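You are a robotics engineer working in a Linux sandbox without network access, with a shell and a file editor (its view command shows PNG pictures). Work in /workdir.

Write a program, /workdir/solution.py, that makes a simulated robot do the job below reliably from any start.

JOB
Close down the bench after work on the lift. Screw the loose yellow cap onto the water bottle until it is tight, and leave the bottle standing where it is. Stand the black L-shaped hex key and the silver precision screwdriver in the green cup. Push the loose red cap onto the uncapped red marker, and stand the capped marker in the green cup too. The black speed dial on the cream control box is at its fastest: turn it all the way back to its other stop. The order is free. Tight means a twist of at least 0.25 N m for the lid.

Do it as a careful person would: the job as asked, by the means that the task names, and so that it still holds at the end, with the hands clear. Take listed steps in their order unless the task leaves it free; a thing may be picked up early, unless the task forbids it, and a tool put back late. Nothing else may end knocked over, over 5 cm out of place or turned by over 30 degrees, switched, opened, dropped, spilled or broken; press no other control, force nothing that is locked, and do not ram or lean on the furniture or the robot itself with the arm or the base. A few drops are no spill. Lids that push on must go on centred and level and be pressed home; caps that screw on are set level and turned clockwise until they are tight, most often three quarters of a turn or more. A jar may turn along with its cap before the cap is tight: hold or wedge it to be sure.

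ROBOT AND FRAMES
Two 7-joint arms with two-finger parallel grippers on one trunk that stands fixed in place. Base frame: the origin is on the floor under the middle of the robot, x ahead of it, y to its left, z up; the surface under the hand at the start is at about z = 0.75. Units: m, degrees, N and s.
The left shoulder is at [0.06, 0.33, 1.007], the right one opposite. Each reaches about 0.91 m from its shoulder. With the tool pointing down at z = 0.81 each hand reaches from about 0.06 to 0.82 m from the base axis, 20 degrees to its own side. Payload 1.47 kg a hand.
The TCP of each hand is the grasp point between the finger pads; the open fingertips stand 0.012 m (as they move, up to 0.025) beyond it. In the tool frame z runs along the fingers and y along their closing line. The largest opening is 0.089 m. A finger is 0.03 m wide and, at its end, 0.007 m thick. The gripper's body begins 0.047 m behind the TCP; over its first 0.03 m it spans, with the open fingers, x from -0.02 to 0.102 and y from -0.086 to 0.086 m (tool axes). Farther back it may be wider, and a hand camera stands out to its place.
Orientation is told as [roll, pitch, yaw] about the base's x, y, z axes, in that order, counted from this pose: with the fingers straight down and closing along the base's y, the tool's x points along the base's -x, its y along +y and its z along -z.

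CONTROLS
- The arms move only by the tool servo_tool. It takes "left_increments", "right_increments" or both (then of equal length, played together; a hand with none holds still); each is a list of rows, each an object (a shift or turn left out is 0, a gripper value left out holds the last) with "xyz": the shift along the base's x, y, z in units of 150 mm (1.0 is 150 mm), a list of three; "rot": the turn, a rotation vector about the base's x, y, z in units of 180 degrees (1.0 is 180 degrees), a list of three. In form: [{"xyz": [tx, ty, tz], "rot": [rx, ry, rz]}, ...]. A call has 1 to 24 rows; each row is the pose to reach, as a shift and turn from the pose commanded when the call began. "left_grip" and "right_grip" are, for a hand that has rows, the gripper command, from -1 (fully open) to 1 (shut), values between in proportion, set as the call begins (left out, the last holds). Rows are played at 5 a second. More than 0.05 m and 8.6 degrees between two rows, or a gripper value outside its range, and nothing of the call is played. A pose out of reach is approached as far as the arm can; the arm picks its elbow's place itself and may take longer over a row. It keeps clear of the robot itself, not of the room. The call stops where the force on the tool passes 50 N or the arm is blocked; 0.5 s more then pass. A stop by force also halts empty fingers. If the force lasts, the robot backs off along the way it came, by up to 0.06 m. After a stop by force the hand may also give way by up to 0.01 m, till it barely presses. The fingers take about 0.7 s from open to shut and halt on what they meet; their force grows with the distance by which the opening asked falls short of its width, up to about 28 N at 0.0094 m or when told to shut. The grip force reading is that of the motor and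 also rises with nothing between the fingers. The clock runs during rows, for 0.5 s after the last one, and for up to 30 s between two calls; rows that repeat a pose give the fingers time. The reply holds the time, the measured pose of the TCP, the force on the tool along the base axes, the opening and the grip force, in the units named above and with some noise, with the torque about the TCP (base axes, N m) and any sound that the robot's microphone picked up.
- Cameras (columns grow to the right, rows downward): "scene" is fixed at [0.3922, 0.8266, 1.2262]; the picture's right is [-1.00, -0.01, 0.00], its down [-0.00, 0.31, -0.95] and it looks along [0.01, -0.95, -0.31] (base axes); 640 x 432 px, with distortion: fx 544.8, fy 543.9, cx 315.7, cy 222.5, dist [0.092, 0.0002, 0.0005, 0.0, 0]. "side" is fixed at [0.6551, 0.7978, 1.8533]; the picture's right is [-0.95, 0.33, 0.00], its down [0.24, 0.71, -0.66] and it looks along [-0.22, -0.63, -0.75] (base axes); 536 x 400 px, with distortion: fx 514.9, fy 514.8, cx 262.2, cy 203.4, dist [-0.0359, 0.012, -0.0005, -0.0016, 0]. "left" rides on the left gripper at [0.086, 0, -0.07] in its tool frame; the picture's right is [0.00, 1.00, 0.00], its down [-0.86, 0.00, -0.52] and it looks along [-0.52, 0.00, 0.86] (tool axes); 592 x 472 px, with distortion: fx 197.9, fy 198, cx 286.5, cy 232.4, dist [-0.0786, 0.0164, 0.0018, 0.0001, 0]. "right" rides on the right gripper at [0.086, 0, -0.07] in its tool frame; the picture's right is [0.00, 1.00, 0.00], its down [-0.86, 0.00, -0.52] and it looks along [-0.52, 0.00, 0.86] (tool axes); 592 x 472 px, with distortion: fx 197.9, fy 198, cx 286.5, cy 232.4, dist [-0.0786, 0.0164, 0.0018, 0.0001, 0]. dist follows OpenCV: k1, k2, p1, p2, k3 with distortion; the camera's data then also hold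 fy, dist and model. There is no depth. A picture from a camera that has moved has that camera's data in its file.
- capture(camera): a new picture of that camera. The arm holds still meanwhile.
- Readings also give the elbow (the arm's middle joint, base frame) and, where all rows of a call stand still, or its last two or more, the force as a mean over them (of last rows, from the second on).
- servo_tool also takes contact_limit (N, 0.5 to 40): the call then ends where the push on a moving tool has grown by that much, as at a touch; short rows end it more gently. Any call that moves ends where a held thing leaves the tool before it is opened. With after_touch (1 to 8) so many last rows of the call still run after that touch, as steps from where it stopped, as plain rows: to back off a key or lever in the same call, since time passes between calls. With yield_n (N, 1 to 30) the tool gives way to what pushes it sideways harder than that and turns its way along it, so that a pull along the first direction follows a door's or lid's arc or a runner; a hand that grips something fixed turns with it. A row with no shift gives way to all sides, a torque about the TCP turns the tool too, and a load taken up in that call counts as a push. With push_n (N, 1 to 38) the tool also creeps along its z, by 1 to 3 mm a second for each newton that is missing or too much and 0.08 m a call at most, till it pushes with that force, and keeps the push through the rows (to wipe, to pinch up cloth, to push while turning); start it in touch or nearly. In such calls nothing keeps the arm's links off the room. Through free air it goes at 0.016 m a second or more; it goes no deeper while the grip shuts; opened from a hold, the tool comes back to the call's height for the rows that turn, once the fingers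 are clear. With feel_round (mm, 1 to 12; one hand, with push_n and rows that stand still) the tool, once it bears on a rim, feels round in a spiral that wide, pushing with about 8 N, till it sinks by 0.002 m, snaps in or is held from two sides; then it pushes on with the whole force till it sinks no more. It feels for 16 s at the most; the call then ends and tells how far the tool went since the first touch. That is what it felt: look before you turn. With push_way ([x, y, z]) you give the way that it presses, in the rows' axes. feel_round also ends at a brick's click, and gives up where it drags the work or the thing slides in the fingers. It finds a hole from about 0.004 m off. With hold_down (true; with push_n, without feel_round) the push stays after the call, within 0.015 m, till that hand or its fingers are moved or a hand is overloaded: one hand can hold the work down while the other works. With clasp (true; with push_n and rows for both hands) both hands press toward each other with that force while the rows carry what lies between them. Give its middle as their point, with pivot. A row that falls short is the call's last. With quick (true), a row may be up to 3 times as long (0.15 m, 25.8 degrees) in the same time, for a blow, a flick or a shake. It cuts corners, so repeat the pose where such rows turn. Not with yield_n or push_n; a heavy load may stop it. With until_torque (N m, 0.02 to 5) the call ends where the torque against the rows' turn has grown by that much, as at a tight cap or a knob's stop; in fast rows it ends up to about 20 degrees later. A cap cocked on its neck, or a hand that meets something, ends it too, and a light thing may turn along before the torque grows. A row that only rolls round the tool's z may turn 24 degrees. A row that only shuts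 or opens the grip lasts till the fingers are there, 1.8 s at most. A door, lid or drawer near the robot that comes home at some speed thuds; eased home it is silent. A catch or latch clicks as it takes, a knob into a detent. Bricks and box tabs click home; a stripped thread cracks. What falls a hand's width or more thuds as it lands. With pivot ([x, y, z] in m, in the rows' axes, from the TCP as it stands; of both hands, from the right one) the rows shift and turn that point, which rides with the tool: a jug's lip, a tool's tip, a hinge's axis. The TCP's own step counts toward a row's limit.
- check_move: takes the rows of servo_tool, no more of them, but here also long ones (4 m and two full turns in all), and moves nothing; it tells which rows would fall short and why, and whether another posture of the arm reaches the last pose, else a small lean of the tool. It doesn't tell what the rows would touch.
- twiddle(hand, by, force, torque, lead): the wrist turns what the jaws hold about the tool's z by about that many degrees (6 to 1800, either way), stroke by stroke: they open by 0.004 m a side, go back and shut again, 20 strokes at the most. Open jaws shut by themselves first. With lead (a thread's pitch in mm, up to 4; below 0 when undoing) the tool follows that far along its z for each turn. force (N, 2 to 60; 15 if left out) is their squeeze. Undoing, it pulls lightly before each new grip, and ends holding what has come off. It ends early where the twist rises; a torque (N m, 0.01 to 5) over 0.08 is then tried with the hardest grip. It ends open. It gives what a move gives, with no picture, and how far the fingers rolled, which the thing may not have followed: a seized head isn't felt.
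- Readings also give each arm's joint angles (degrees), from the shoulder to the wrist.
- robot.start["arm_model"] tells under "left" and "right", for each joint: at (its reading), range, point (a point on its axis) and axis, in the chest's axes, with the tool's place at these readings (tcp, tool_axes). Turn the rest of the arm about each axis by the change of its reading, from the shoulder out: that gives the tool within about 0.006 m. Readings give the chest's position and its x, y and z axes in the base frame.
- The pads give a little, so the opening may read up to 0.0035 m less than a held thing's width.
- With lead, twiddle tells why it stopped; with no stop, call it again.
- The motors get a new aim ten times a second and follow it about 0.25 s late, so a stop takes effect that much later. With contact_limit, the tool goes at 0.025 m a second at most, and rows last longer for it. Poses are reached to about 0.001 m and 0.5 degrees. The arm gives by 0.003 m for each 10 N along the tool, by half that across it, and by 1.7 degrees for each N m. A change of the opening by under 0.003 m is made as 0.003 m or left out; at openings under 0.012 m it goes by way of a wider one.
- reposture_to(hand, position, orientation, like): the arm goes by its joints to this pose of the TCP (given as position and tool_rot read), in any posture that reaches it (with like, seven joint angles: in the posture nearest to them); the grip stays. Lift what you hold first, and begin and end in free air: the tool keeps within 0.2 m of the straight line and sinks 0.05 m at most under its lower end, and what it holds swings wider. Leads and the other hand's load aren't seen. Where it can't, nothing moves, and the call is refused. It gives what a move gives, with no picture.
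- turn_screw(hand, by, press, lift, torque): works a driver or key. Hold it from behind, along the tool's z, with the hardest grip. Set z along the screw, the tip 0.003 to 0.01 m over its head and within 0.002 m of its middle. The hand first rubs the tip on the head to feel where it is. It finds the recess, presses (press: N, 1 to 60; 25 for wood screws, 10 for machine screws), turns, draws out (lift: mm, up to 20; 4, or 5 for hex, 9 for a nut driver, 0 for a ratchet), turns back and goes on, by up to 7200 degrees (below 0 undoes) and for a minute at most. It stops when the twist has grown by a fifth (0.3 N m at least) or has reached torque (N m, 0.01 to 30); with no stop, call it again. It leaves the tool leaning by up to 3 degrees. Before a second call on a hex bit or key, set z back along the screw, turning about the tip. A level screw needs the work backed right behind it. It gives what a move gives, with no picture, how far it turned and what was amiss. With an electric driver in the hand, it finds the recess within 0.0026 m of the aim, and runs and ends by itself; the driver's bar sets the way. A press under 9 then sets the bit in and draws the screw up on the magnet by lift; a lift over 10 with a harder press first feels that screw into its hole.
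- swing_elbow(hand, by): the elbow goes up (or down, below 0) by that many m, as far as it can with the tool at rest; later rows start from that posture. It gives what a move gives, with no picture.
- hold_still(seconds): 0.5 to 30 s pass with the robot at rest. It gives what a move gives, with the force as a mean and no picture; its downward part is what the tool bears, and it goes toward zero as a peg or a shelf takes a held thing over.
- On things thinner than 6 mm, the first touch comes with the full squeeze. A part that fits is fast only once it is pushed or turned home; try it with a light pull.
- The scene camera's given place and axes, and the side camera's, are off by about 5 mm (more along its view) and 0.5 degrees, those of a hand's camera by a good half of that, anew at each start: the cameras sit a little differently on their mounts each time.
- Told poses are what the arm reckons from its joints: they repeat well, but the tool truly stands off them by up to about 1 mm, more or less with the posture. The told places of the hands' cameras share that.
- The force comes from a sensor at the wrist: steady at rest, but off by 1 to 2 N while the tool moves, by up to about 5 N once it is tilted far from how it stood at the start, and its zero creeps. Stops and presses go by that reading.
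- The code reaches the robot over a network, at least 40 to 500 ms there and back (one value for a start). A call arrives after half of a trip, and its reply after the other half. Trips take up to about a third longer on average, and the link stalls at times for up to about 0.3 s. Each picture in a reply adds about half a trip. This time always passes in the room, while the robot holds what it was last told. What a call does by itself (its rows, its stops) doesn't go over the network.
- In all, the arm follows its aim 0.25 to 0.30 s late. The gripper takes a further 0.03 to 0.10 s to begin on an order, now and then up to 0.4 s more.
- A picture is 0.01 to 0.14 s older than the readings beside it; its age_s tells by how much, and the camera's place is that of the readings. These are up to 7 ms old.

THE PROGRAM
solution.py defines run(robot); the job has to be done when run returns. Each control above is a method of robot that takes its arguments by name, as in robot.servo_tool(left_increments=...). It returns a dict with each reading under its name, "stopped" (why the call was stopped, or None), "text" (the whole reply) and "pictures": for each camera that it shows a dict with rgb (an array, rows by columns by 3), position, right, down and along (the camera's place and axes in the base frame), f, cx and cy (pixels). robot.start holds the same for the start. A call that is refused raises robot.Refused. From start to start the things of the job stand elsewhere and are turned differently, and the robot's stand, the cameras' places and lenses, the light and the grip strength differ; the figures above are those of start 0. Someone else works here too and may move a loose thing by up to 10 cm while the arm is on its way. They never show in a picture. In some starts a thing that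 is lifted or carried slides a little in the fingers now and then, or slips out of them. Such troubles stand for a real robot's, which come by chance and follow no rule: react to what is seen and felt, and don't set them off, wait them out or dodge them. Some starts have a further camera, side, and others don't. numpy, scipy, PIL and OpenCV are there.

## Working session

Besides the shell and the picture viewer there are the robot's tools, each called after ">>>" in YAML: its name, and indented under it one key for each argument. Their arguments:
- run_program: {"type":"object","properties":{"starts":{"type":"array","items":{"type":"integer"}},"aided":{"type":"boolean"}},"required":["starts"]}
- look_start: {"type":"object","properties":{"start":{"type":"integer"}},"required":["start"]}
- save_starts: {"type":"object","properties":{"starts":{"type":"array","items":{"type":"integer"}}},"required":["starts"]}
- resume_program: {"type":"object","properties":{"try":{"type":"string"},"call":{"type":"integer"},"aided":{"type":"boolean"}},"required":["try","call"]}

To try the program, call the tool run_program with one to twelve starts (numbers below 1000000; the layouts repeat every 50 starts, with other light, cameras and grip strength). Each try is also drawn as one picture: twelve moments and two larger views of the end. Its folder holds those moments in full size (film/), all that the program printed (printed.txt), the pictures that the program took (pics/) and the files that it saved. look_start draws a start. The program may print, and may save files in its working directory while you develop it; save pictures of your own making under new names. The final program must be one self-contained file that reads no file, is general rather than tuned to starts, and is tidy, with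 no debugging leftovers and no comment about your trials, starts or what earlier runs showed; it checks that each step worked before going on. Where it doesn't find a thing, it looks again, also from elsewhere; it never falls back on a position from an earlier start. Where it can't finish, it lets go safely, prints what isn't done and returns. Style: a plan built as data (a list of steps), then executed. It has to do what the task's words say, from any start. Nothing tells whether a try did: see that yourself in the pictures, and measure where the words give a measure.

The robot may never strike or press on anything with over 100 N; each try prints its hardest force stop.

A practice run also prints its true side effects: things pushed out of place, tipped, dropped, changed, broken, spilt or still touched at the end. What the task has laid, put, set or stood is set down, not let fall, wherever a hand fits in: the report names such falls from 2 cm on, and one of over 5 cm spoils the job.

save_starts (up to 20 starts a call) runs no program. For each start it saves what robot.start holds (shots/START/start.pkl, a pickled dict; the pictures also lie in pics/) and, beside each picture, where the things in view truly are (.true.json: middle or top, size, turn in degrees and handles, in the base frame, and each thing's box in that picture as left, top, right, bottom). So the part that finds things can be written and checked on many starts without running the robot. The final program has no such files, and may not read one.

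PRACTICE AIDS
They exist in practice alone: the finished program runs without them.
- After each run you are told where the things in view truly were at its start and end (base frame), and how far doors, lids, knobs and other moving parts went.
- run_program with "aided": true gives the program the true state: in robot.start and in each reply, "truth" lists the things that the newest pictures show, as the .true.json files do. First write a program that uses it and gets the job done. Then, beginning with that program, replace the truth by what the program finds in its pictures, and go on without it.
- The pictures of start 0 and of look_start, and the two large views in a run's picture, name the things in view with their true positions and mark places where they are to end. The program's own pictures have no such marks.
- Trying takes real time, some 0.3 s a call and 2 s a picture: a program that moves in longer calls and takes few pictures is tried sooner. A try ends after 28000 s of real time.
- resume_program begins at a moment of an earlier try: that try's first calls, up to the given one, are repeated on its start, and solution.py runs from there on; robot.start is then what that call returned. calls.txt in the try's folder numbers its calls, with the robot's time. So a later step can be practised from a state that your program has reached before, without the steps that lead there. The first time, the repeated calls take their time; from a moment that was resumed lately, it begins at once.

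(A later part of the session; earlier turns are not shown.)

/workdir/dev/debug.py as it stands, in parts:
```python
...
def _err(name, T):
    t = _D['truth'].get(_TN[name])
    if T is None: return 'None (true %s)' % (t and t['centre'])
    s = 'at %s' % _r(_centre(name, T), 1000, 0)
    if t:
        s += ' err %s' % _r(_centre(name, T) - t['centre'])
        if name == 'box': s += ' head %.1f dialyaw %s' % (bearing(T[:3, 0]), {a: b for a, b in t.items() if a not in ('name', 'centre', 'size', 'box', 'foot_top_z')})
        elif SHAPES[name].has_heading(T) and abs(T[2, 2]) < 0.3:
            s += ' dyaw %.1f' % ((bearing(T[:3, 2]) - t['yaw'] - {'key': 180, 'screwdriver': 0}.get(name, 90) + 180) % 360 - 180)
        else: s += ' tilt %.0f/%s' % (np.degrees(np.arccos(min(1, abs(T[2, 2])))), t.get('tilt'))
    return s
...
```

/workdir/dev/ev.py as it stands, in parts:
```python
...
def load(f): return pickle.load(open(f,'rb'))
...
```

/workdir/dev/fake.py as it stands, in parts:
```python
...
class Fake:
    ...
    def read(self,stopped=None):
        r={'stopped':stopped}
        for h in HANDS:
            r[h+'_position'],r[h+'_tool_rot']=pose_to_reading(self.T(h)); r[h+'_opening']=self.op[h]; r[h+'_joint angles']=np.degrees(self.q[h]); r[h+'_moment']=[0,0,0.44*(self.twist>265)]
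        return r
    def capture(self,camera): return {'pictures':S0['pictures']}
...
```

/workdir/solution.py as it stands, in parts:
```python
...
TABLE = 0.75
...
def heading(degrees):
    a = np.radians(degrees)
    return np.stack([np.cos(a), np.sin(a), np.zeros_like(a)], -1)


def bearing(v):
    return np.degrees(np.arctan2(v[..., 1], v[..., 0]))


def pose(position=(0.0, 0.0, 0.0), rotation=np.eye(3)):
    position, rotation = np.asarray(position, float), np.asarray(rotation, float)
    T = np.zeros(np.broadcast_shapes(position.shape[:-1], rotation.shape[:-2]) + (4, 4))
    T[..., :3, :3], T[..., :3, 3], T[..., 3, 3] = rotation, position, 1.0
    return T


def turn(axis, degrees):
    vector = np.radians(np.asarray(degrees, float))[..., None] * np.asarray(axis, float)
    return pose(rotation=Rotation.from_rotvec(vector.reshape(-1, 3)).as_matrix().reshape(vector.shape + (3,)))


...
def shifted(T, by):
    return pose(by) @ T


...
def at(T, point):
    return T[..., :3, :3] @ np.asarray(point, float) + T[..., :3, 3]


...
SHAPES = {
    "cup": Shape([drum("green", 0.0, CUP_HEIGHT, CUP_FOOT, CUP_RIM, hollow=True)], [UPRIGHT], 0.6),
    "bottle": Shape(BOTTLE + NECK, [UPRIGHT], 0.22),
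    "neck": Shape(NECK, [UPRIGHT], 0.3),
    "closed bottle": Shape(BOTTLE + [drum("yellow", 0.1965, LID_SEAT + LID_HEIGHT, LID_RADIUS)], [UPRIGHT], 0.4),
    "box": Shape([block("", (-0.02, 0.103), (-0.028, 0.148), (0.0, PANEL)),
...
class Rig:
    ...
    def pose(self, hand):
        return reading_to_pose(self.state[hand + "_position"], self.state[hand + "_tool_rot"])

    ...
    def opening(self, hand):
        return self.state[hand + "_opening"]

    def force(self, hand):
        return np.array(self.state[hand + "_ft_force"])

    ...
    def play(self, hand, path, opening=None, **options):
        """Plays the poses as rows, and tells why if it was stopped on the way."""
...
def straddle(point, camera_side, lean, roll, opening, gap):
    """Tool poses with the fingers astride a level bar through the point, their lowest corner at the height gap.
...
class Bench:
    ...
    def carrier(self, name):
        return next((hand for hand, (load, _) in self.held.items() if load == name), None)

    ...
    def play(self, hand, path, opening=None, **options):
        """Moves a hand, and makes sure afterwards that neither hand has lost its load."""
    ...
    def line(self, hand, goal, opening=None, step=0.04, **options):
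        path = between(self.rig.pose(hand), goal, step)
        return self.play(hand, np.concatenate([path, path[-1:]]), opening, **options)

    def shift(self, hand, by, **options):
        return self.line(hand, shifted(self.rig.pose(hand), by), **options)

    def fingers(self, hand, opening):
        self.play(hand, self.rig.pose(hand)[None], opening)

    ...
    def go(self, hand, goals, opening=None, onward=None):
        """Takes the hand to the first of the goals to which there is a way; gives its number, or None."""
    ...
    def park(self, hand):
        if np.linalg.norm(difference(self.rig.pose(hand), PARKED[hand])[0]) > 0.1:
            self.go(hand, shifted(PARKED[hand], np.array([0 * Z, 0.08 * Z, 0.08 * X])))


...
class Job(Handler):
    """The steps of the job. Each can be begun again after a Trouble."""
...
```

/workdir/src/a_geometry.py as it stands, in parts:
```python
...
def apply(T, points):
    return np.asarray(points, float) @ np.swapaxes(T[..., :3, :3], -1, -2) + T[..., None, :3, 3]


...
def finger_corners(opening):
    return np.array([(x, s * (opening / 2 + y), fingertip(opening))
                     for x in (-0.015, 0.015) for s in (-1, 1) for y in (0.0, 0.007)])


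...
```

View /workdir/runs/011_start0/film.png

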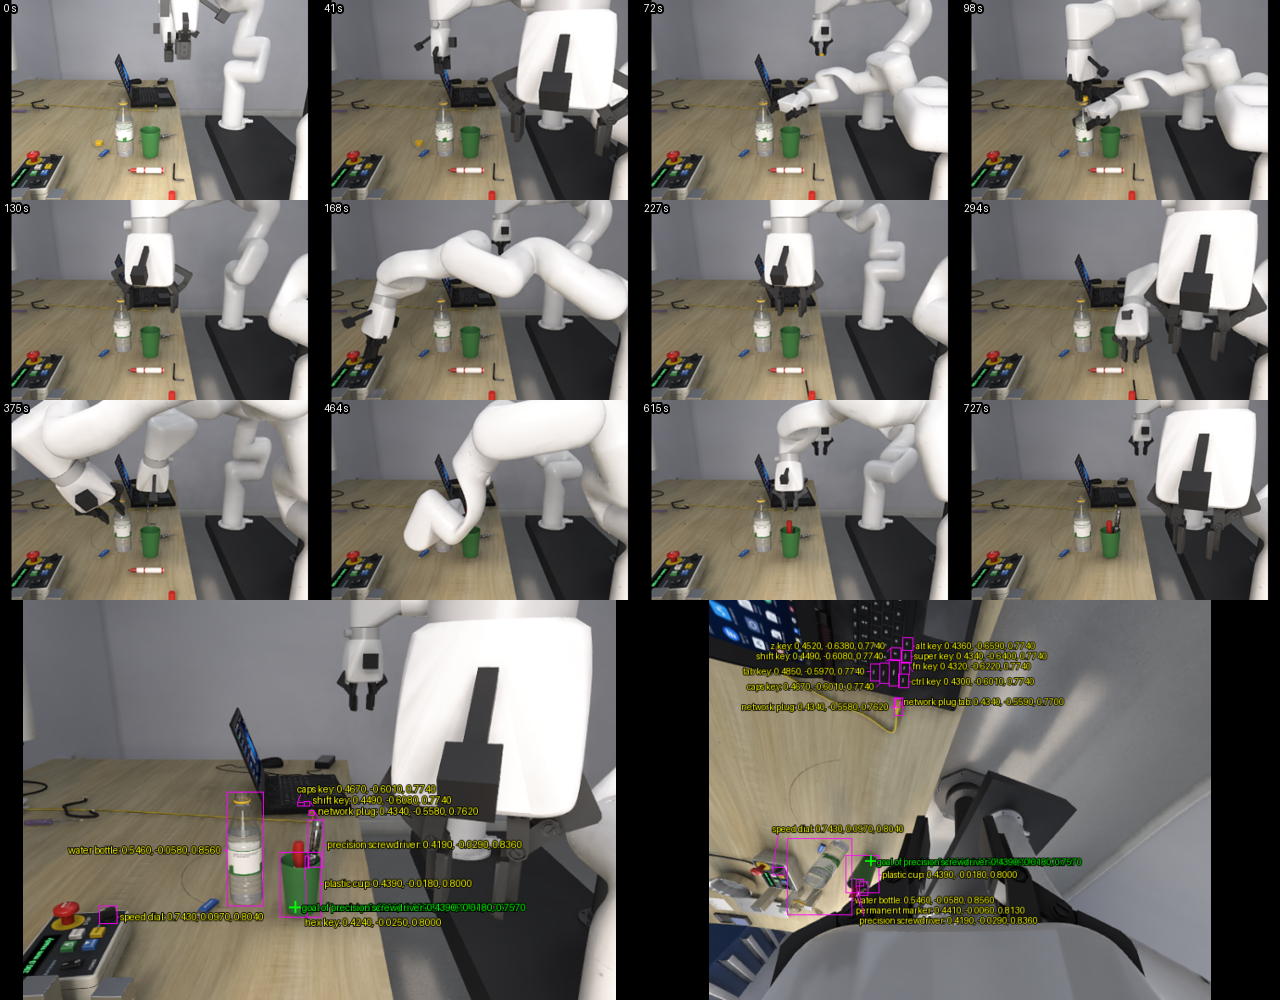

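```bash
cd /workdir; sed -i "s/{a: b for a, b in t.items() if a not in ('name', 'centre', 'size', 'box', 'foot_top_z')}/t.get('now')/" dev/debug.py; grep -v "found\|clutter" runs/011_start0/log.txt | cut -c1-230 | awk '$1>=173' | head -120; cat dev/mont.py; python dev/mont.py dev/m.png 3 1 runs/011_start0/o0{23,26}.jpg:380,250,880,650 runs/011_start0/o0{32,33,35,36,38,39}.jpg:380,250,880,650
```

```text
173   377   refit cup at [439.0, -17.0, 800.0] err [0.3, 0.7, 0.0] tilt 0/0
173   377   load key match 0.71 at [433.0, -28.0, 918.0] err [0.1, -0.7, 1.1] tilt 17/75 grip [43.4, 0.0, 87.9] [-0.66, 0.0, -0.75]
176   387    . r 14 rows {'contact_limit': 2.0} -> [438.2, -17.0, 859.0] op 5.5 F [0.1, -0.5, 0.8] M [0.12, -0.01, 0.0] stopped in row 11 (right hand): the forc  []
179   391  check_in_cup key right
183   404   refit cup at [439.0, -18.0, 800.0] err [0.3, -0.2, 0.0] tilt 0/0
183   404   in cup key None (true [0.435, -0.026, 0.802])
183   404 cap_marker
183   404  take marker
184   408   close_in right marker
185   408    refit marker at [450.0, 99.0, 759.0] err [1.1, -1.2, 0.0] dyaw 0.8
188   413    refit marker at [450.0, 100.0, 759.0] err [1.2, -0.4, 0.0] dyaw -0.5
190   418      . r 10 rows {'contact_limit': 4.0} -> [428.0, 100.3, 778.4] op 34.0 F [0.7, -0.8, 1.1] M [0.06, 0.12, 0.01] stopped in row 10 (right hand): the forc  []
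191   419     . r 1 rows {'right_grip': 1.0} -> [427.9, 100.7, 778.9] op 17.7 F [0.3, 0.5, 1.6] M [0.06, 0.06, 0.01] None  []
192   420  take cap
194   430   close_in left cap
195   430    refit cap at [369.0, 262.0, 773.0] err [-0.6, 0.6, 0.0] tilt 0/0
198   435    refit cap at [371.0, 262.0, 773.0] err [0.6, 0.6, 0.0] tilt 0/0
201   440     . l 1 rows {'left_grip': 1.0} -> [370.5, 262.2, 797.2] op 19.9 F [0.0, 0.1, -0.1] M [-0.03, -0.01, 0.0] None  []
208   460  load marker match 0.88 at [421.0, -96.0, 926.0] err [0.3, 0.6, -0.8] dyaw -35.2 grip [-39.3, 0.0, 12.7] [0.99, 0.0, 0.17]
208   460  load cap match 0.94 at [452.0, 10.0, 938.0] err [-1.6, 0.5, -0.3] dyaw -144.9 grip [-1.7, 0.0, 47.3] [0.15, 0.0, -0.99]
209   462  aim moved 3.0
211   462  load marker match 0.91 at [421.0, -97.0, 925.0] err [-0.7, 0.0, -2.5] dyaw -35.2 grip [-39.9, 0.2, 12.9] [0.98, 0.0, 0.19]
211   462  load cap match 0.96 at [449.0, -8.0, 937.0] err [-2.0, 1.3, 0.2] dyaw -160.7 grip [-0.1, 0.4, 47.6] [0.07, 0.0, -1.0]
212   464  aim moved 4.6
214   464  load marker match 0.91 at [421.0, -97.0, 924.0] err [0.5, 0.0, -2.6] dyaw -35.2 grip [-40.0, 0.3, 12.9] [0.98, 0.0, 0.19]
214   464  load cap match 0.93 at [446.0, -10.0, 933.0] err [-3.9, 3.6, 0.1] dyaw -154.9 grip [0.9, 0.4, 45.7] [0.13, -0.0, -0.99]
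215   466  aim moved 0.9
215   466  push_cap right left
216   468     . l 14 rows {'contact_limit': 3.0} -> [456.7, -7.8, 931.6] op 19.9 F [0.1, 1.1, -0.2] M [-0.04, 0.0, 0.08] stopped in row 7 (left hand): the force   []
217   480     . l 1 rows {'push_n': 22.0, 'feel_round': 4.0, 'push_way': [-0.3, -0.95, -0.09]} -> [450.2, -33.3, 930.3] op 19.9 F [1.6, 1.8, -0.8] M [0.01, -0.05, 0.11] stopped in row 1 (left hand): it sank an  []
220   482  load marker match 0.88 at [422.0, -106.0, 922.0] err [0.3, 0.2, -1.1] dyaw -28.3 grip [-39.2, 0.3, 12.7] [0.98, 0.0, 0.17]
220   482  load cap match 0.95 at [453.0, -6.0, 934.0] err [-3.5, 2.8, 0.2] dyaw -156.3 grip [1.4, 0.5, 45.8] [0.09, -0.0, -1.0]
221   484  aim moved 3.5
223   484  load marker match 0.86 at [422.0, -106.0, 920.0] err [0.1, -0.3, -2.8] dyaw -28.3 grip [-39.9, 0.3, 12.9] [0.98, 0.0, 0.19]
223   484  load cap match 0.94 at [452.0, -18.0, 930.0] err [-3.1, 2.6, 0.0] dyaw -163.3 grip [1.4, 0.5, 46.6] [0.09, -0.0, -1.0]
224   486  aim moved 3.2
226   486  load marker match 0.92 at [422.0, -106.0, 920.0] err [0.1, -0.5, -3.3] dyaw -28.3 grip [-40.1, 0.3, 12.8] [0.98, -0.0, 0.2]
226   486  load cap match 0.92 at [451.0, -30.0, 925.0] err [-2.4, -4.7, -1.1] dyaw 176.0 grip [4.4, 0.5, 51.7] [-0.21, -0.0, -0.98]
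227   488  aim moved 5.4
227   488  push_cap right left
228   490     . l 14 rows {'contact_limit': 3.0} -> [450.9, -4.6, 927.4] op 19.9 F [-0.2, 1.3, 0.0] M [-0.04, -0.03, 0.05] stopped in row 6 (left hand): the force   []
229   498     . l 1 rows {'push_n': 22.0, 'feel_round': 4.0, 'push_way': [-0.31, -0.95, -0.06]} -> [444.4, -20.5, 924.1] op 19.9 F [0.3, 2.1, -0.2] M [-0.04, -0.04, -0.01] stopped in row 1 (left hand): it sank an  []
232   500  load marker match 0.88 at [422.0, -113.0, 919.0] err [0.3, 0.6, -1.2] dyaw -22.7 grip [-38.9, 0.3, 12.6] [0.98, -0.0, 0.17]
232   500  load cap match 0.96 at [453.0, 3.0, 928.0] err [-4.2, -0.2, 1.0] dyaw -137.8 grip [-0.7, 0.4, 47.4] [0.22, 0.0, -0.97]
233   502  aim moved 2.4
235   502  load marker match 0.90 at [422.0, -114.0, 917.0] err [-0.1, -0.3, -3.5] dyaw -22.7 grip [-39.8, 0.2, 12.6] [0.98, -0.0, 0.21]
235   502  load cap match 0.97 at [454.0, -20.0, 925.0] err [-2.5, 7.4, 1.0] dyaw -175.7 grip [2.6, 0.6, 41.8] [0.13, 0.0, -0.99]
236   504  aim moved 6.1
238   504  load marker match 0.91 at [422.0, -114.0, 917.0] err [-0.1, -0.2, -3.5] dyaw -22.6 grip [-39.8, 0.2, 12.6] [0.98, -0.0, 0.21]
238   504  load cap match 0.92 at [448.0, -29.0, 920.0] err [-4.8, 10.3, 1.3] dyaw -172.7 grip [4.9, 0.8, 39.7] [0.19, 0.0, -0.98]
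239   506  aim moved 0.9
239   506  push_cap right left
240   508     . l 14 rows {'contact_limit': 3.0} -> [463.4, -26.6, 917.0] op 19.9 F [-0.6, 0.6, 0.3] M [0.02, -0.03, 0.1] stopped in row 5 (left hand): the force   []
241   513     . l 1 rows {'push_n': 22.0, 'feel_round': 4.0, 'push_way': [-0.32, -0.95, -0.03]} -> [461.4, -46.9, 913.9] op 19.9 F [0.4, 1.1, 0.1] M [0.0, -0.01, 0.17] stopped in row 1 (left hand): it sank an  []
242   515  TROUBLE the cap does not go home
242   515 recover
242   515 cap_marker
248   532  load marker match 0.92 at [460.0, 110.0, 928.0] err [-0.8, 0.2, -6.2] dyaw -61.3 grip [-40.5, 0.2, 13.6] [0.98, -0.0, 0.22]
248   532  load cap match 0.89 at [461.0, 214.0, 954.0] err [-5.9, 2.1, -1.7] dyaw -54.2 grip [0.2, 0.9, 45.2] [0.23, 0.0, -0.97]
249   534  aim moved 4.3
251   534  load marker match 0.93 at [460.0, 110.0, 928.0] err [-0.6, 0.1, -5.9] dyaw -61.3 grip [-40.3, 0.3, 13.0] [0.98, -0.0, 0.22]
251   534  load cap match 0.88 at [460.0, 202.0, 949.0] err [-5.2, 2.8, -1.1] dyaw -56.1 grip [-0.4, 0.8, 45.4] [0.24, 0.0, -0.97]
252   536  aim moved 0.8
252   536  push_cap right left
253   538     . l 14 rows {'contact_limit': 3.0} -> [470.4, 212.4, 951.8] op 19.9 F [0.1, 1.2, -0.2] M [-0.05, -0.03, 0.05] stopped in row 4 (left hand): the force   []
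254   547     . l 1 rows {'push_n': 22.0, 'feel_round': 4.0, 'push_way': [0.01, -0.98, -0.22]} -> [489.3, 182.1, 942.5] op 19.9 F [3.8, 17.7, 4.3] M [-0.03, 0.07, -0.28] None  []
257   549  load marker match 0.93 at [461.0, 109.0, 928.0] err [-0.0, -0.0, -5.4] dyaw -59.3 grip [-40.4, 0.4, 12.8] [0.97, -0.0, 0.23]
257   549  load cap match 0.93 at [470.0, 211.0, 950.0] err [-6.6, 9.4, -0.1] dyaw -94.7 grip [8.1, 0.7, 35.4] [0.08, 0.0, -1.0]
258   551  aim moved 3.4
260   551  load marker match 0.93 at [461.0, 109.0, 927.0] err [-0.2, 0.0, -5.8] dyaw -59.3 grip [-40.7, 0.2, 13.9] [0.98, -0.0, 0.21]
260   551  load cap match 0.90 at [469.0, 193.0, 946.0] err [-0.2, 0.5, -0.6] dyaw -126.0 grip [17.7, 0.9, 34.7] [-0.69, 0.0, -0.72]
261   554  aim moved 8.6
263   554  load marker match 0.88 at [461.0, 110.0, 929.0] err [-0.2, 0.8, -3.9] tilt 72/75 grip [-40.1, 0.2, 18.3] [0.99, -0.0, 0.12]
263   554  load cap match 0.96 at [461.0, 196.0, 948.0] err [0.3, 0.7, -1.3] dyaw -69.5 grip [18.1, 1.0, 33.9] [-0.75, 0.0, -0.66]
264   557  aim moved 7.7
264   557  push_cap right left
265   560     . l 14 rows {'contact_limit': 3.0} -> [446.7, 173.3, 949.5] op 19.9 F [0.7, 1.3, 0.4] M [-0.1, -0.09, -0.08] stopped in row 14 (left hand): the force  []
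266   565     . l 1 rows {'push_n': 22.0, 'feel_round': 4.0, 'push_way': [0.01, -0.95, -0.32]} -> [448.4, 163.7, 942.6] op 19.9 F [-0.5, 1.4, 0.2] M [-0.19, -0.05, -0.13] stopped in row 1 (left hand): it sank an snap []
266   565  keep_capped_marker right left
268   568 stand_in_cup capped marker
268   568  aim_over_cup left
275   590   refit cup at [440.0, -16.0, 800.0] err [1.2, 1.6, 0.0] tilt 0/0
275   590   load capped marker match 0.69 at [433.0, -2.0, 933.0] err [0.7, 1.4, 0.5] tilt 6/6 grip [84.7, 0.9, 92.4] [-0.76, 0.0, -0.65]
278   600    . l 14 rows {'contact_limit': 2.0} -> [438.0, -6.9, 884.8] op 19.9 F [0.0, 0.2, 1.7] M [-0.1, -0.01, -0.02] stopped in row 9 (left hand): the force   []
281   604  check_in_cup capped marker left
285   616   refit cup at [440.0, -18.0, 800.0] err [0.5, -0.3, 0.0] tilt 0/0
285   616   in cup capped marker None (true [0.441, -0.006, 0.813])
285   616 stand_in_cup screwdriver
285   616  take screwdriver
288   638   close_in left screwdriver
289   638    refit screwdriver at [410.0, -152.0, 759.0] err [1.1, -0.1, -0.2] dyaw 0.0
292   642    refit screwdriver at [410.0, -152.0, 759.0] err [0.5, -0.2, -0.2] dyaw -0.3
295   648     . l 1 rows {'left_grip': 1.0} -> [462.5, -134.5, 778.7] op 18.1 F [0.3, 0.5, 1.5] M [-0.08, -0.07, 0.04] None  []
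296   650  aim_over_cup left
301   663   refit cup at [436.0, -16.0, 800.0] err [-2.9, 2.4, 0.0] tilt 0/0
301   663   load screwdriver match 0.00 at [425.0, -31.0, 998.0] err [0.2, 0.1, -0.1] tilt 7/98 grip [-32.9, -0.0, 7.2] [0.91, 0.0, 0.41]
305   676    . l 15 rows {'contact_limit': 2.0} -> [396.1, -37.9, 889.2] op 18.1 F [-0.2, 0.1, 0.4] M [-0.05, -0.05, -0.05] stopped in row 13 (left hand): the force  []
308   680  check_in_cup screwdriver left
312   692   refit cup None (true [0.439, -0.018, 0.8])
312   692 close_bottle
312   692  take lid
312   692   survey
317   706   TROUBLE the lid is not to be seen
317   706  TROUBLE the lid is not to be seen
317   706 recover
317   706 close_bottle
317   706  take lid
317   706   survey
321   715   TROUBLE the lid is not to be seen
321   715  TROUBLE the lid is not to be seen
321   715 recover
321   715 close_bottle
321   715  take lid
321   715   survey
325   721   TROUBLE the lid is not to be seen
325   721  TROUBLE the lid is not to be seen
325   721 recover
325   721 let_go
325   721 withdraw
327   727 END wall 838 cpu 98
import sys,cv2,numpy as np
# usage: mont.py out ncols scale file[:x0,y0,x1,y1] ...
out,n,sc=sys.argv[1],int(sys.argv[2]),float(sys.argv[3]); ims=[]
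for a in sys.argv[4:]:
    f,_,c=a.partition(':'); im=cv2.imread(f)
    if c:
        x0,y0,x1,y1=map(int,c.split(',')); im=im[y0:y1,x0:x1]
    im=cv2.resize(im,None,fx=sc,fy=sc,interpolation=cv2.INTER_CUBIC if sc>1 else cv2.INTER_AREA)
    cv2.putText(im,f.split('/')[-1][:-4],(3,14),0,0.5,(0,0,255),1); ims.append(im)
H=max(i.shape[0] for i in ims); W=max(i.shape[1] for i in ims)
ims=[cv2.copyMakeBorder(i,0,H-i.shape[0],0,W-i.shape[1],0) for i in ims]
while len(ims)%n: ims.append(ims[0]*0)
cv2.imwrite(out,np.vstack([np.hstack(ims[k:k+n]) for k in range(0,len(ims),n)]))
```

View /workdir/dev/m.png

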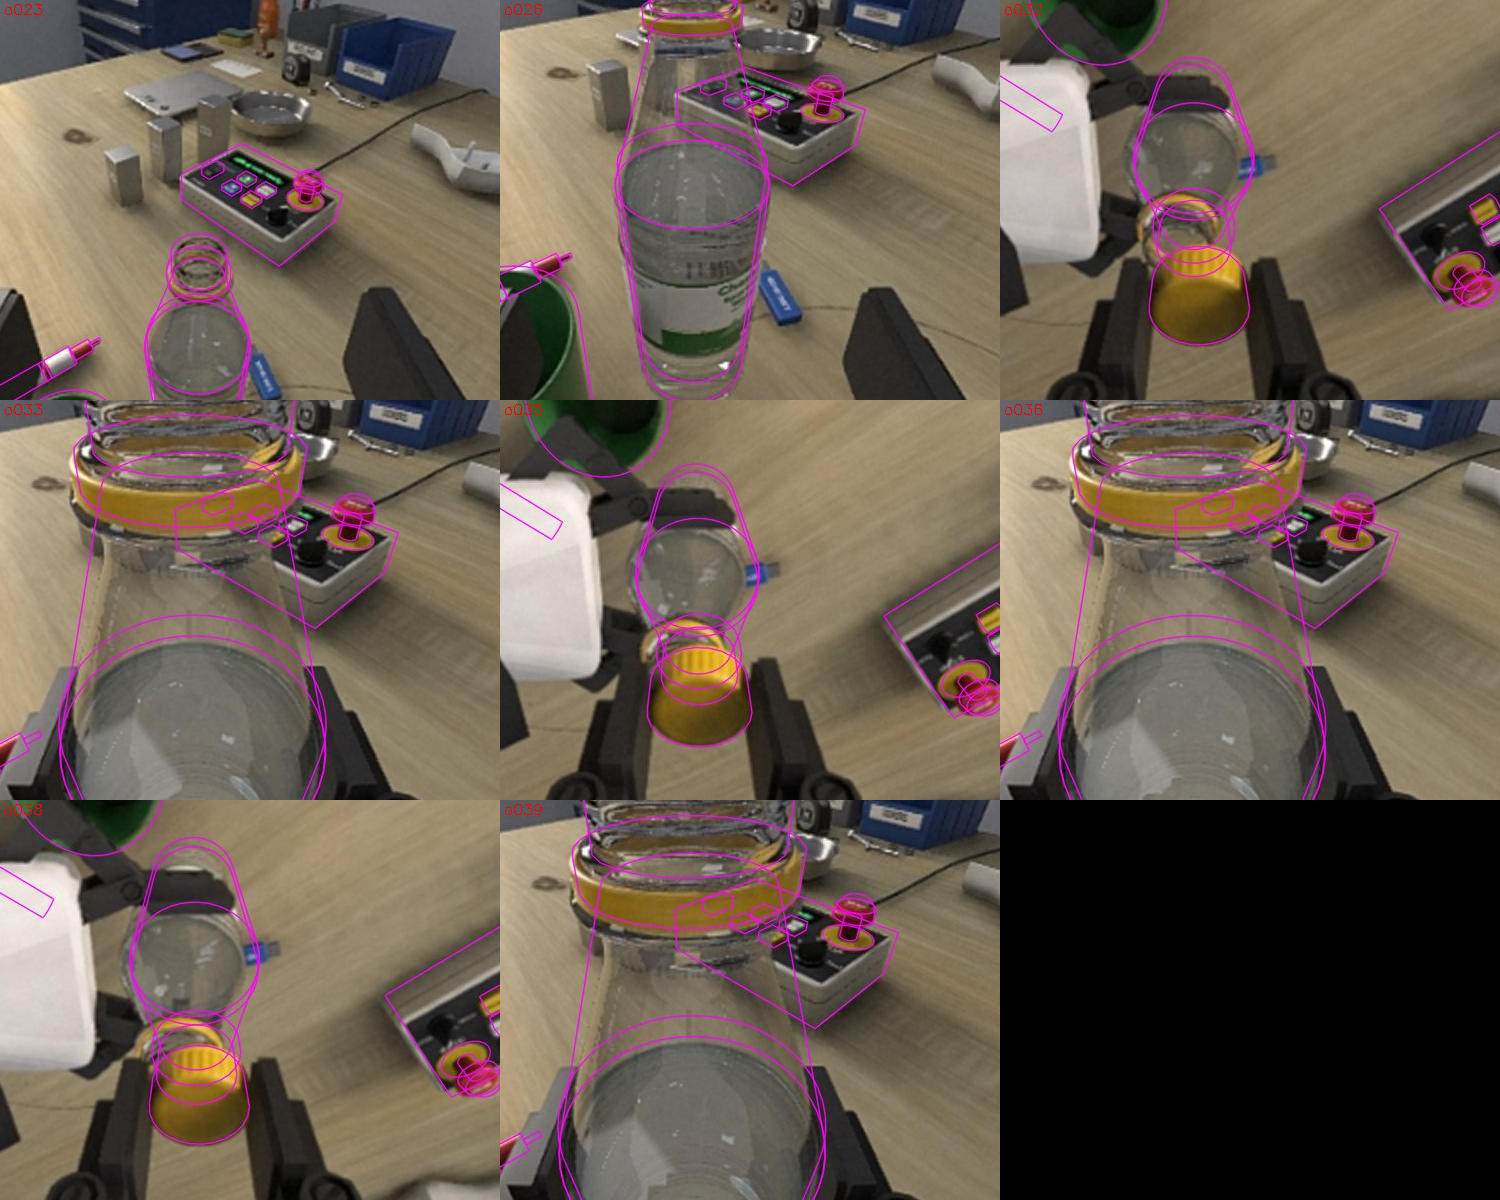

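```bash
cd /workdir; python dev/mont.py dev/m.png 4 0.8 runs/011_start0/o{207,208,213,214,237,238,247,248,262,263}.jpg:330,250,830,700  runs/011_start0/o{078,104}.jpg:330,250,830,700
```

```text
(no output)
```

View /workdir/dev/m.png

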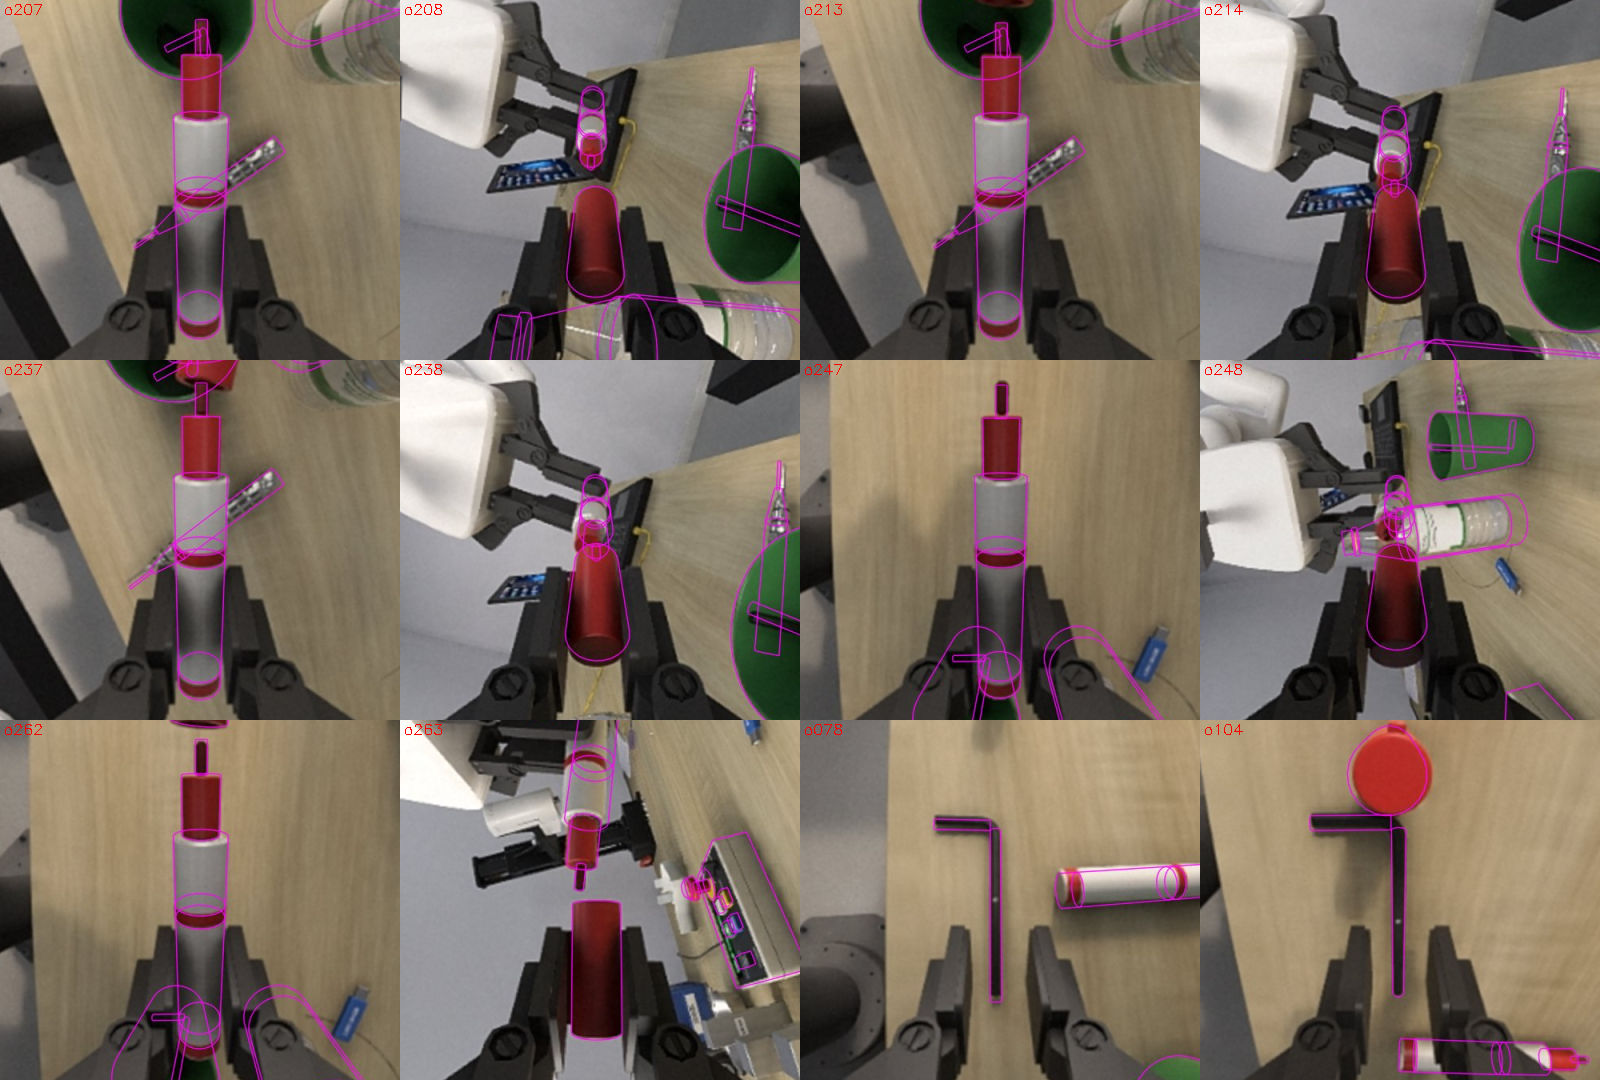

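```bash
cd /workdir; cat > dev/t1.py <<'E'
exec(open('dev/ev.py').read())
for n,z in((78,780.4),(104,777.1),(121,777.7),(138,776.9),(148,None),(164,779.0),(188,778.4)):
    d=load(f'runs/011_start0/s{n:03d}.pkl'); h,p,T,_=d['stance']
    c=apply(T,finger_corners(d['state'][h+'_opening']))[:,2]-T[2,3]
    print(n,d['state'][h+'_tool_rot'],'x.z %.2f y.z %.3f'%(T[2,0],T[2,1]),'lowest rel',(c.min()*1000).round(1),'hover z',(T[2,3]*1000).round(1),'tip at',z and round(z+c.min()*1000,1))
for k in('marker cap','permanent marker','hex key','lid','precision screwdriver','water bottle','plastic cup'): print(load('runs/011_start0/s023.pkl')['truth'].get(k))
E
python dev/t1.py; grep -n "" runs/011_start0/calls.txt | sed -n 105,109p; ls runs/011_start0/film
```

```text
78 [5.3, 44.4, -90.5] x.z 0.70 y.z 0.066 lowest rel -29.5 hover z 804.2 tip at 750.9
104 [0.1, 0.9, -84.5] x.z 0.02 y.z 0.002 lowest rel -25.3 hover z 799.5 tip at 751.8
121 [0.3, 2.5, 91.2] x.z 0.04 y.z 0.005 lowest rel -25.8 hover z 800.1 tip at 751.9
138 [0.2, 0.5, -89.5] x.z 0.01 y.z 0.003 lowest rel -25.3 hover z 800.3 tip at 751.6
148 [-0.1, 1.4, -91.5] x.z 0.02 y.z -0.002 lowest rel -25.5 hover z 799.5 tip at None
164 [-0.1, 48.8, -99.0] x.z 0.75 y.z -0.001 lowest rel -27.8 hover z 802.1 tip at 751.2
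188 [0.2, 10.0, -179.1] x.z 0.17 y.z 0.003 lowest rel -26.8 hover z 801.9 tip at 751.6
{'name': 'marker cap', 'centre': [0.37, 0.261, 0.773], 'size': [0.02, 0.018, 0.046], 'yaw': -90.0, 'tilt': 0, 'foot_top_z': [0.75, 0.796]}
{'name': 'permanent marker', 'centre': [0.449, 0.1, 0.759], 'size': [0.018, 0.018, 0.118], 'yaw': -90.0, 'tilt': 90, 'foot_top_z': [0.748, 0.769]}
{'name': 'hex key', 'centre': [0.342, 0.097, 0.752], 'size': [0.095, 0.036, 0.005], 'yaw': 86.0, 'tilt': 0, 'foot_top_z': [0.75, 0.755], 'handles': [[0.356, 0.086, 0.752]]}
{'name': 'lid', 'centre': [0.3, -0.521, 1.06], 'size': [0.032, 0.032, 0.013], 'yaw': -141.0, 'tilt': 1, 'foot_top_z': [1.053, 1.066]}
{'name': 'precision screwdriver', 'centre': [0.409, -0.152, 0.759], 'size': [0.166, 0.018, 0.018], 'yaw': -161.0, 'tilt': 1, 'foot_top_z': [0.748, 0.769]}
{'name': 'water bottle', 'centre': [0.534, -0.026, 0.856], 'size': [0.064, 0.064, 0.213], 'yaw': 8.0, 'tilt': 0, 'foot_top_z': [0.75, 0.963]}
{'name': 'plastic cup', 'centre': [0.439, -0.018, 0.8], 'size': [0.074, 0.072, 0.1], 'yaw': 14.0, 'tilt': 0, 'foot_top_z': [0.75, 0.85]}
105:105 248.2 s servo_tool
106:106 251.0 s servo_tool
107:107 252.2 s servo_tool
108:108 253.8 s servo_tool
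109:109 255.0 s servo_tool
00_0s.png
01_41s.png
02_72s.png
03_98s.png
04_130s.png
05_168s.png
06_227s.png
07_294s.png
08_375s.png
09_464s.png
10_615s.png
11_727s.png
```

```bash
cd /workdir; cat > dev/exp_head.py <<'E'


def _lay(n,t):
    c=np.array([t['centre'][0],t['centre'][1],0.]); y=t.get('yaw',0); R=SHAPES[n].rests[0]
    if n=='key':
        for R in SHAPES[n].rests:
            T=shifted(turn(Z,y+180)@R,c+0.045*heading(y)-0.0155*heading(y+90))
            if T[:3,0]@heading(y+90)>0: return T
    if n=='marker': return shifted(turn(Z,y+90)@R,c-0.059*heading(y+90))
    if n=='screwdriver': return shifted(turn(Z,y)@R,c-0.083*heading(y))
    if n=='box': return shifted(turn(Z,6.)@R,c+(0,0.0027,0))
    return shifted(R,c)
_TN = {'cup': 'plastic cup', 'bottle': 'water bottle', 'box': 'speed dial', 'lid': 'lid','marker': 'permanent marker', 'cap': 'marker cap','screwdriver': 'precision screwdriver', 'key': 'hex key'}
def from_truth(job,truth):
    th={t['name']:t for t in truth}
    for n,k in _TN.items():
        if k in th and not job.carrier(n): job.things[n]=_lay(n,th[k])
    return th
def mm(v): return np.round(np.asarray(v)*1000,1).tolist()
E
cat > dev/e1.py <<'E'
def run(robot):
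    job=Job(robot); from_truth(job,robot.start['truth']); rig=job.rig; h='right'
    job.park('left')
    def tip(): return mm(apply(rig.pose(h),finger_corners(rig.opening(h)))[:,2].min())
    for lean,along,gap,op,mode in [(0,.05,None,.022,''),(0,.05,0.0,.022,''),(0,.05,-.0015,.022,''),(0,.05,-.0005,.014,''),(0,.05,.001,.014,'push'),(47,.084,None,.022,''),(47,.084,0.0004,.022,''),(47,.084,-.001,.022,''),(47,.078,-.001,.022,''),(47,.084,.001,.014,'push'),(36,.084,-.001,.016,'')]:
        K=job.things['key']
        G=straddle(at(K,(0,0,along)),bearing(-K[:3,2]),np.float64(lean),0.0,op,TABLE+(0.004 if gap is None else gap))
        if job.go(h,shifted(G,0.03*Z)[None],op) is None: print('no route'); continue
        job.line(h,G,step=0.006)
        if gap is None:
            for k in range(1,7):
                job.line(h,shifted(G,-0.001*k*Z)); print('  want',4-k,'tip',tip(),rig.force(h))
        else:
            f0=rig.force(h); t0=tip()
            if mode=='push': job.rig.play(h,np.array([rig.pose(h)]*8),push_n=5.0,push_way=[0,0,-1]); f0=rig.force(h); t0=tip()
            job.fingers(h,0.0); o=rig.opening(h); f1=rig.force(h); t1=tip()
            job.shift(h,0.012*Z,step=0.004); th={t['name']:t for t in robot.capture(camera=h)['truth']}
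            print(lean,along,gap,op,mode,'before',t0,f0,'shut',mm(o),t1,f1,'lifted',mm(rig.opening(h)),th['hex key']['centre'],th['hex key']['tilt'])
            job.shift(h,-0.011*Z,step=0.004); job.fingers(h,op)
        job.shift(h,0.03*Z); from_truth(job,robot.capture(camera=h)['truth'])
E
cat src/[a-z]_*.py dev/exp_head.py dev/e1.py > solution.py
```

```text
(no output)
```

>>> run_program:
  starts: [0]
  aided: true

```text
start 0: the program ran to its end; ended at 144 s after 105 calls; force stops 0; side effects: none; picture: runs/012_start0/film.png
truly, at the start (base frame, m): water bottle middle [0.534, -0.026, 0.856], turned 8.0 degrees; hex key middle [0.342, 0.097, 0.752], turned 86.0 degrees; plastic cup middle [0.439, -0.018, 0.8], turned 14.0 degrees; permanent marker middle [0.449, 0.1, 0.759], turned -90.0 degrees; precision screwdriver middle [0.409, -0.152, 0.759], turned -161.0 degrees; speed dial middle [0.742, 0.097, 0.804], turned to 70.0 degrees (shut 0.0, open 70.0); marker cap middle [0.37, 0.261, 0.773], turned -90.0 degrees; usb stick middle [0.614, -0.017, 0.754], turned -20.0 degrees; lid middle [0.65, -0.1, 0.756], turned -90.0 degrees
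truly, at the end (base frame, m): water bottle middle [0.534, -0.026, 0.856], turned 8.0 degrees; hex key middle [0.328, 0.097, 0.752], turned 83.0 degrees; plastic cup middle [0.439, -0.018, 0.8], turned 14.0 degrees; permanent marker middle [0.449, 0.1, 0.759], turned -90.0 degrees; precision screwdriver middle [0.409, -0.152, 0.759], turned -161.0 degrees; speed dial middle [0.742, 0.097, 0.804], turned to 70.0 degrees (shut 0.0, open 70.0); marker cap middle [0.37, 0.261, 0.773], turned -90.0 degrees; usb stick middle [0.614, -0.017, 0.754], turned -20.0 degrees; lid middle [0.65, -0.1, 0.756], turned -90.0 degrees; short test block middle [0.65, 0.3, 0.787], turned -93.0 degrees; probe button middle [0.741, 0.14, 0.798], slid to -0.0 (shut 0.0, open 0.003); down button middle [0.738, 0.173, 0.798], slid to -0.0 (shut 0.0, open 0.003); power switch middle [0.742, 0.218, 0.798], turned to 20.0 degrees (shut 0.0, open 20.0); cycle button middle [0.77, 0.143, 0.798], slid to -0.0 (shut 0.0, open 0.003); up button middle [0.766, 0.176, 0.798], slid to -0.0 (shut 0.0, open 0.003); jog box middle [0.778, 0.161, 0.773], turned -84.0 degrees
truly, parts that move: speed dial turns from 0 (shut) to 70 (open) degrees: 70 at the start, 70 to 70 on the way, 70 at the end; probe button slides from 0 (shut) to 3 (open) mm: -0 at the start, -0 to -0 on the way, -0 at the end; down button slides from 0 (shut) to 3 (open) mm: -0 at the start, -0 to -0 on the way, -0 at the end; power switch turns from 0 (shut) to 20 (open) degrees: 20 at the start, 20 to 20 on the way, 20 at the end; cycle button slides from 0 (shut) to 3 (open) mm: -0 at the start, -0 to -0 on the way, -0 at the end; up button slides from 0 (shut) to 3 (open) mm: -0 at the start, -0 to -0 on the way, -0 at the end
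  want 3 tip 752.9 [-0.2  0.   0.2]
  want 2 tip 751.9 [-0.5  0.   0.4]
  want 1 tip 751.6 [-1.1 -0.2  1.7]
  want 0 tip 751.5 [ 0.2 -0.6  4. ]
  want -1 tip 751.5 [-0.9 -2.7  8.2]
  want -2 tip 751.4 [-0.8 -5.4 15.3]
0 0.05 0.0 0.022  before 751.4 [-0.1 -0.3  2.5] shut 6.1 751.4 [ 0.3 -0.7  2.4] lifted 6.1 [0.341, 0.097, 0.765] 3
0 0.05 -0.0015 0.022  before 751.3 [-1.2 -3.1  6.6] shut 3.6 754.2 [-2.7 -1.1 11.6] lifted 0.0 [0.339, 0.096, 0.752] 0
0 0.05 -0.0005 0.014  before 751.3 [ 0.4 -1.3  3.4] shut 6.1 751.3 [-0.5 -0.6  2.5] lifted 6.1 [0.33, 0.099, 0.763] 0
0 0.05 0.001 0.014 push before 751.3 [-0.8 -1.9  4.8] shut 6.1 751.3 [-0.2 -1.2  4.3] lifted 6.1 [0.33, 0.098, 0.762] 0
  want 3 tip 753.0 [ 0.1 -0.2  0.2]
  want 2 tip 752.4 [0.1 0.  0.1]
  want 1 tip 751.1 [-0.1 -0.2  1.7]
  want 0 tip 751.1 [ 1.5 -0.1  2.8]
  want -1 tip 751.1 [ 0.3 -1.9  7.3]
  want -2 tip 751.0 [ 0.2 -3.2 13.2]
47 0.084 0.0004 0.022  before 751.0 [0.  0.1 0.3] shut 5.5 751.2 [ 0.3 -0.1  0.2] lifted 5.5 [0.33, 0.098, 0.764] 0
47 0.084 -0.001 0.022  before 751.0 [-0.9 -0.2  4.4] shut 6.1 750.9 [-1.2  0.6  4. ] lifted 6.1 [0.329, 0.097, 0.763] 0
47 0.078 -0.001 0.022  before 751.0 [-0.7 -1.3  5.3] shut 6.1 750.9 [-0.1 -1.1  4.9] lifted 6.1 [0.328, 0.098, 0.762] 0
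47 0.084 0.001 0.014 push before 751.0 [-1.2 -1.5  5. ] shut 6.1 751.0 [-1.  -1.1  4.6] lifted 6.1 [0.328, 0.097, 0.758] 7
36 0.084 -0.001 0.016  before 751.0 [-0.8 -1.6  5.4] shut 6.1 751.0 [-0.4 -0.9  4.7] lifted 6.1 [0.328, 0.097, 0.763] 0
```

```bash
cd /workdir; cat > dev/e1.py <<'E'
def run(robot):
    job=Job(robot); from_truth(job,robot.start['truth']); rig=job.rig; h='right'; rng=np.random.default_rng(1)
    job.park('left'); res={}
    def tip(): return mm(apply(rig.pose(h),finger_corners(rig.opening(h)))[:,2].min())
    for lean in (0,47):
      for rep in range(4):
        for gap,op in [(0.0012,.022),(0.0012,.013),(0,.022),(0,.013),(-.001,.022),(-.001,.013)]:
            K=job.things['key']; side=rng.uniform(0.0005,0.002)*np.sign(0.342-K[0,3]+0.012)
            G=straddle(at(K,(0,0,.05 if lean==0 else .084))+side*X,bearing(-K[:3,2])+rng.uniform(-1,1),np.float64(lean),0.0,op,TABLE+gap)
            if job.go(h,shifted(G,0.012*Z)[None],op) is None: print('no route'); continue
            job.line(h,G,step=0.004)
            f0=rig.force(h); t0=tip()
            job.fingers(h,0.0); o=rig.opening(h)
            res.setdefault((lean,gap,op),[]).append('%.1f/%.0fN:%.1f'%(t0-750,f0[2],o*1e3))
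            job.fingers(h,0.016); job.shift(h,0.012*Z); from_truth(job,robot.capture(camera=h)['truth'])
    for k,v in res.items(): print(k,*v)
E
cat src/[a-z]_*.py dev/exp_head.py dev/e1.py > solution.py
```

```text
(no output)
```

>>> run_program:
  starts: [0]
  aided: true

```text
start 0: the program ran to its end; ended at 375 s after 290 calls; force stops 1, the hardest at 50 N; side effects: none; picture: runs/013_start0/film.png
truly, at the start (base frame, m): water bottle middle [0.534, -0.026, 0.856], turned 8.0 degrees; hex key middle [0.342, 0.097, 0.752], turned 86.0 degrees; plastic cup middle [0.439, -0.018, 0.8], turned 14.0 degrees; permanent marker middle [0.449, 0.1, 0.759], turned -90.0 degrees; precision screwdriver middle [0.409, -0.152, 0.759], turned -161.0 degrees; speed dial middle [0.742, 0.097, 0.804], turned to 70.0 degrees (shut 0.0, open 70.0); marker cap middle [0.37, 0.261, 0.773], turned -90.0 degrees; usb stick middle [0.614, -0.017, 0.754], turned -20.0 degrees; lid middle [0.65, -0.1, 0.756], turned -90.0 degrees
truly, at the end (base frame, m): water bottle middle [0.534, -0.026, 0.856], turned 8.0 degrees; hex key middle [0.329, 0.1, 0.752], turned 98.0 degrees; plastic cup middle [0.452, -0.024, 0.8], turned 17.0 degrees; permanent marker middle [0.449, 0.1, 0.759], turned -90.0 degrees; precision screwdriver middle [0.409, -0.152, 0.759], turned -161.0 degrees; speed dial middle [0.742, 0.097, 0.804], turned to 70.0 degrees (shut 0.0, open 70.0); marker cap middle [0.37, 0.261, 0.773], turned -90.0 degrees; usb stick middle [0.614, -0.017, 0.754], turned -20.0 degrees; lid middle [0.65, -0.1, 0.756], turned -90.0 degrees; short test block middle [0.65, 0.3, 0.787], turned -93.0 degrees; probe button middle [0.741, 0.14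, 0.798], slid to -0.0 (shut 0.0, open 0.003); down button middle [0.738, 0.173, 0.798], slid to -0.0 (shut 0.0, open 0.003); power switch middle [0.742, 0.218, 0.798], turned to 20.0 degrees (shut 0.0, open 20.0); cycle button middle [0.77, 0.143, 0.798], slid to -0.0 (shut 0.0, open 0.003); jog box middle [0.778, 0.161, 0.773], turned -84.0 degrees; up button middle [0.766, 0.176, 0.798], slid to -0.0 (shut 0.0, open 0.003)
truly, parts that move: speed dial turns from 0 (shut) to 70 (open) degrees: 70 at the start, 70 to 70 on the way, 70 at the end; probe button slides from 0 (shut) to 3 (open) mm: -0 at the start, -0 to -0 on the way, -0 at the end; down button slides from 0 (shut) to 3 (open) mm: -0 at the start, -0 to -0 on the way, -0 at the end; power switch turns from 0 (shut) to 20 (open) degrees: 20 at the start, 20 to 20 on the way, 20 at the end; cycle button slides from 0 (shut) to 3 (open) mm: -0 at the start, -0 to -0 on the way, -0 at the end; up button slides from 0 (shut) to 3 (open) mm: -0 at the start, -0 to -0 on the way, -0 at the end
(0, 0.0012, 0.022) 1.5/0N:0.0 1.6/1N:0.0 1.2/2N:6.1 1.4/1N:0.0
(0, 0.0012, 0.013) 1.5/1N:6.1 1.5/1N:0.0 1.4/2N:0.0 1.3/2N:6.1
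(0, 0, 0.022) 1.4/4N:0.0 1.4/3N:6.1 1.4/5N:6.1 1.4/4N:6.1
(0, 0, 0.013) 1.3/2N:6.1 1.5/4N:6.1 1.2/4N:6.1 1.4/5N:6.1
(0, -0.001, 0.022) 1.6/5N:6.1 1.4/5N:6.1 1.3/5N:6.1 1.2/5N:6.1
(0, -0.001, 0.013) 1.4/6N:6.1 1.6/5N:6.1 1.2/5N:6.1 1.4/6N:6.1
(47, 0.0012, 0.022) 1.3/0N:5.5 1.4/0N:5.5 1.3/0N:5.5 1.4/0N:5.5
(47, 0.0012, 0.013) 0.9/1N:5.5 2.0/0N:5.5 1.0/1N:5.5 1.8/0N:5.5
(47, 0, 0.022) 1.1/2N:5.5 0.8/4N:5.5 0.9/3N:5.5 0.8/3N:5.5
(47, 0, 0.013) 1.0/4N:6.1 0.9/2N:5.5 1.0/3N:5.5 1.0/2N:5.5
(47, -0.001, 0.022) 1.2/3N:5.5 1.3/4N:5.5 1.1/3N:6.1 1.0/4N:5.5
(47, -0.001, 0.013) 0.8/5N:5.5 1.0/5N:5.5 1.0/3N:5.5 0.8/5N:6.1
```

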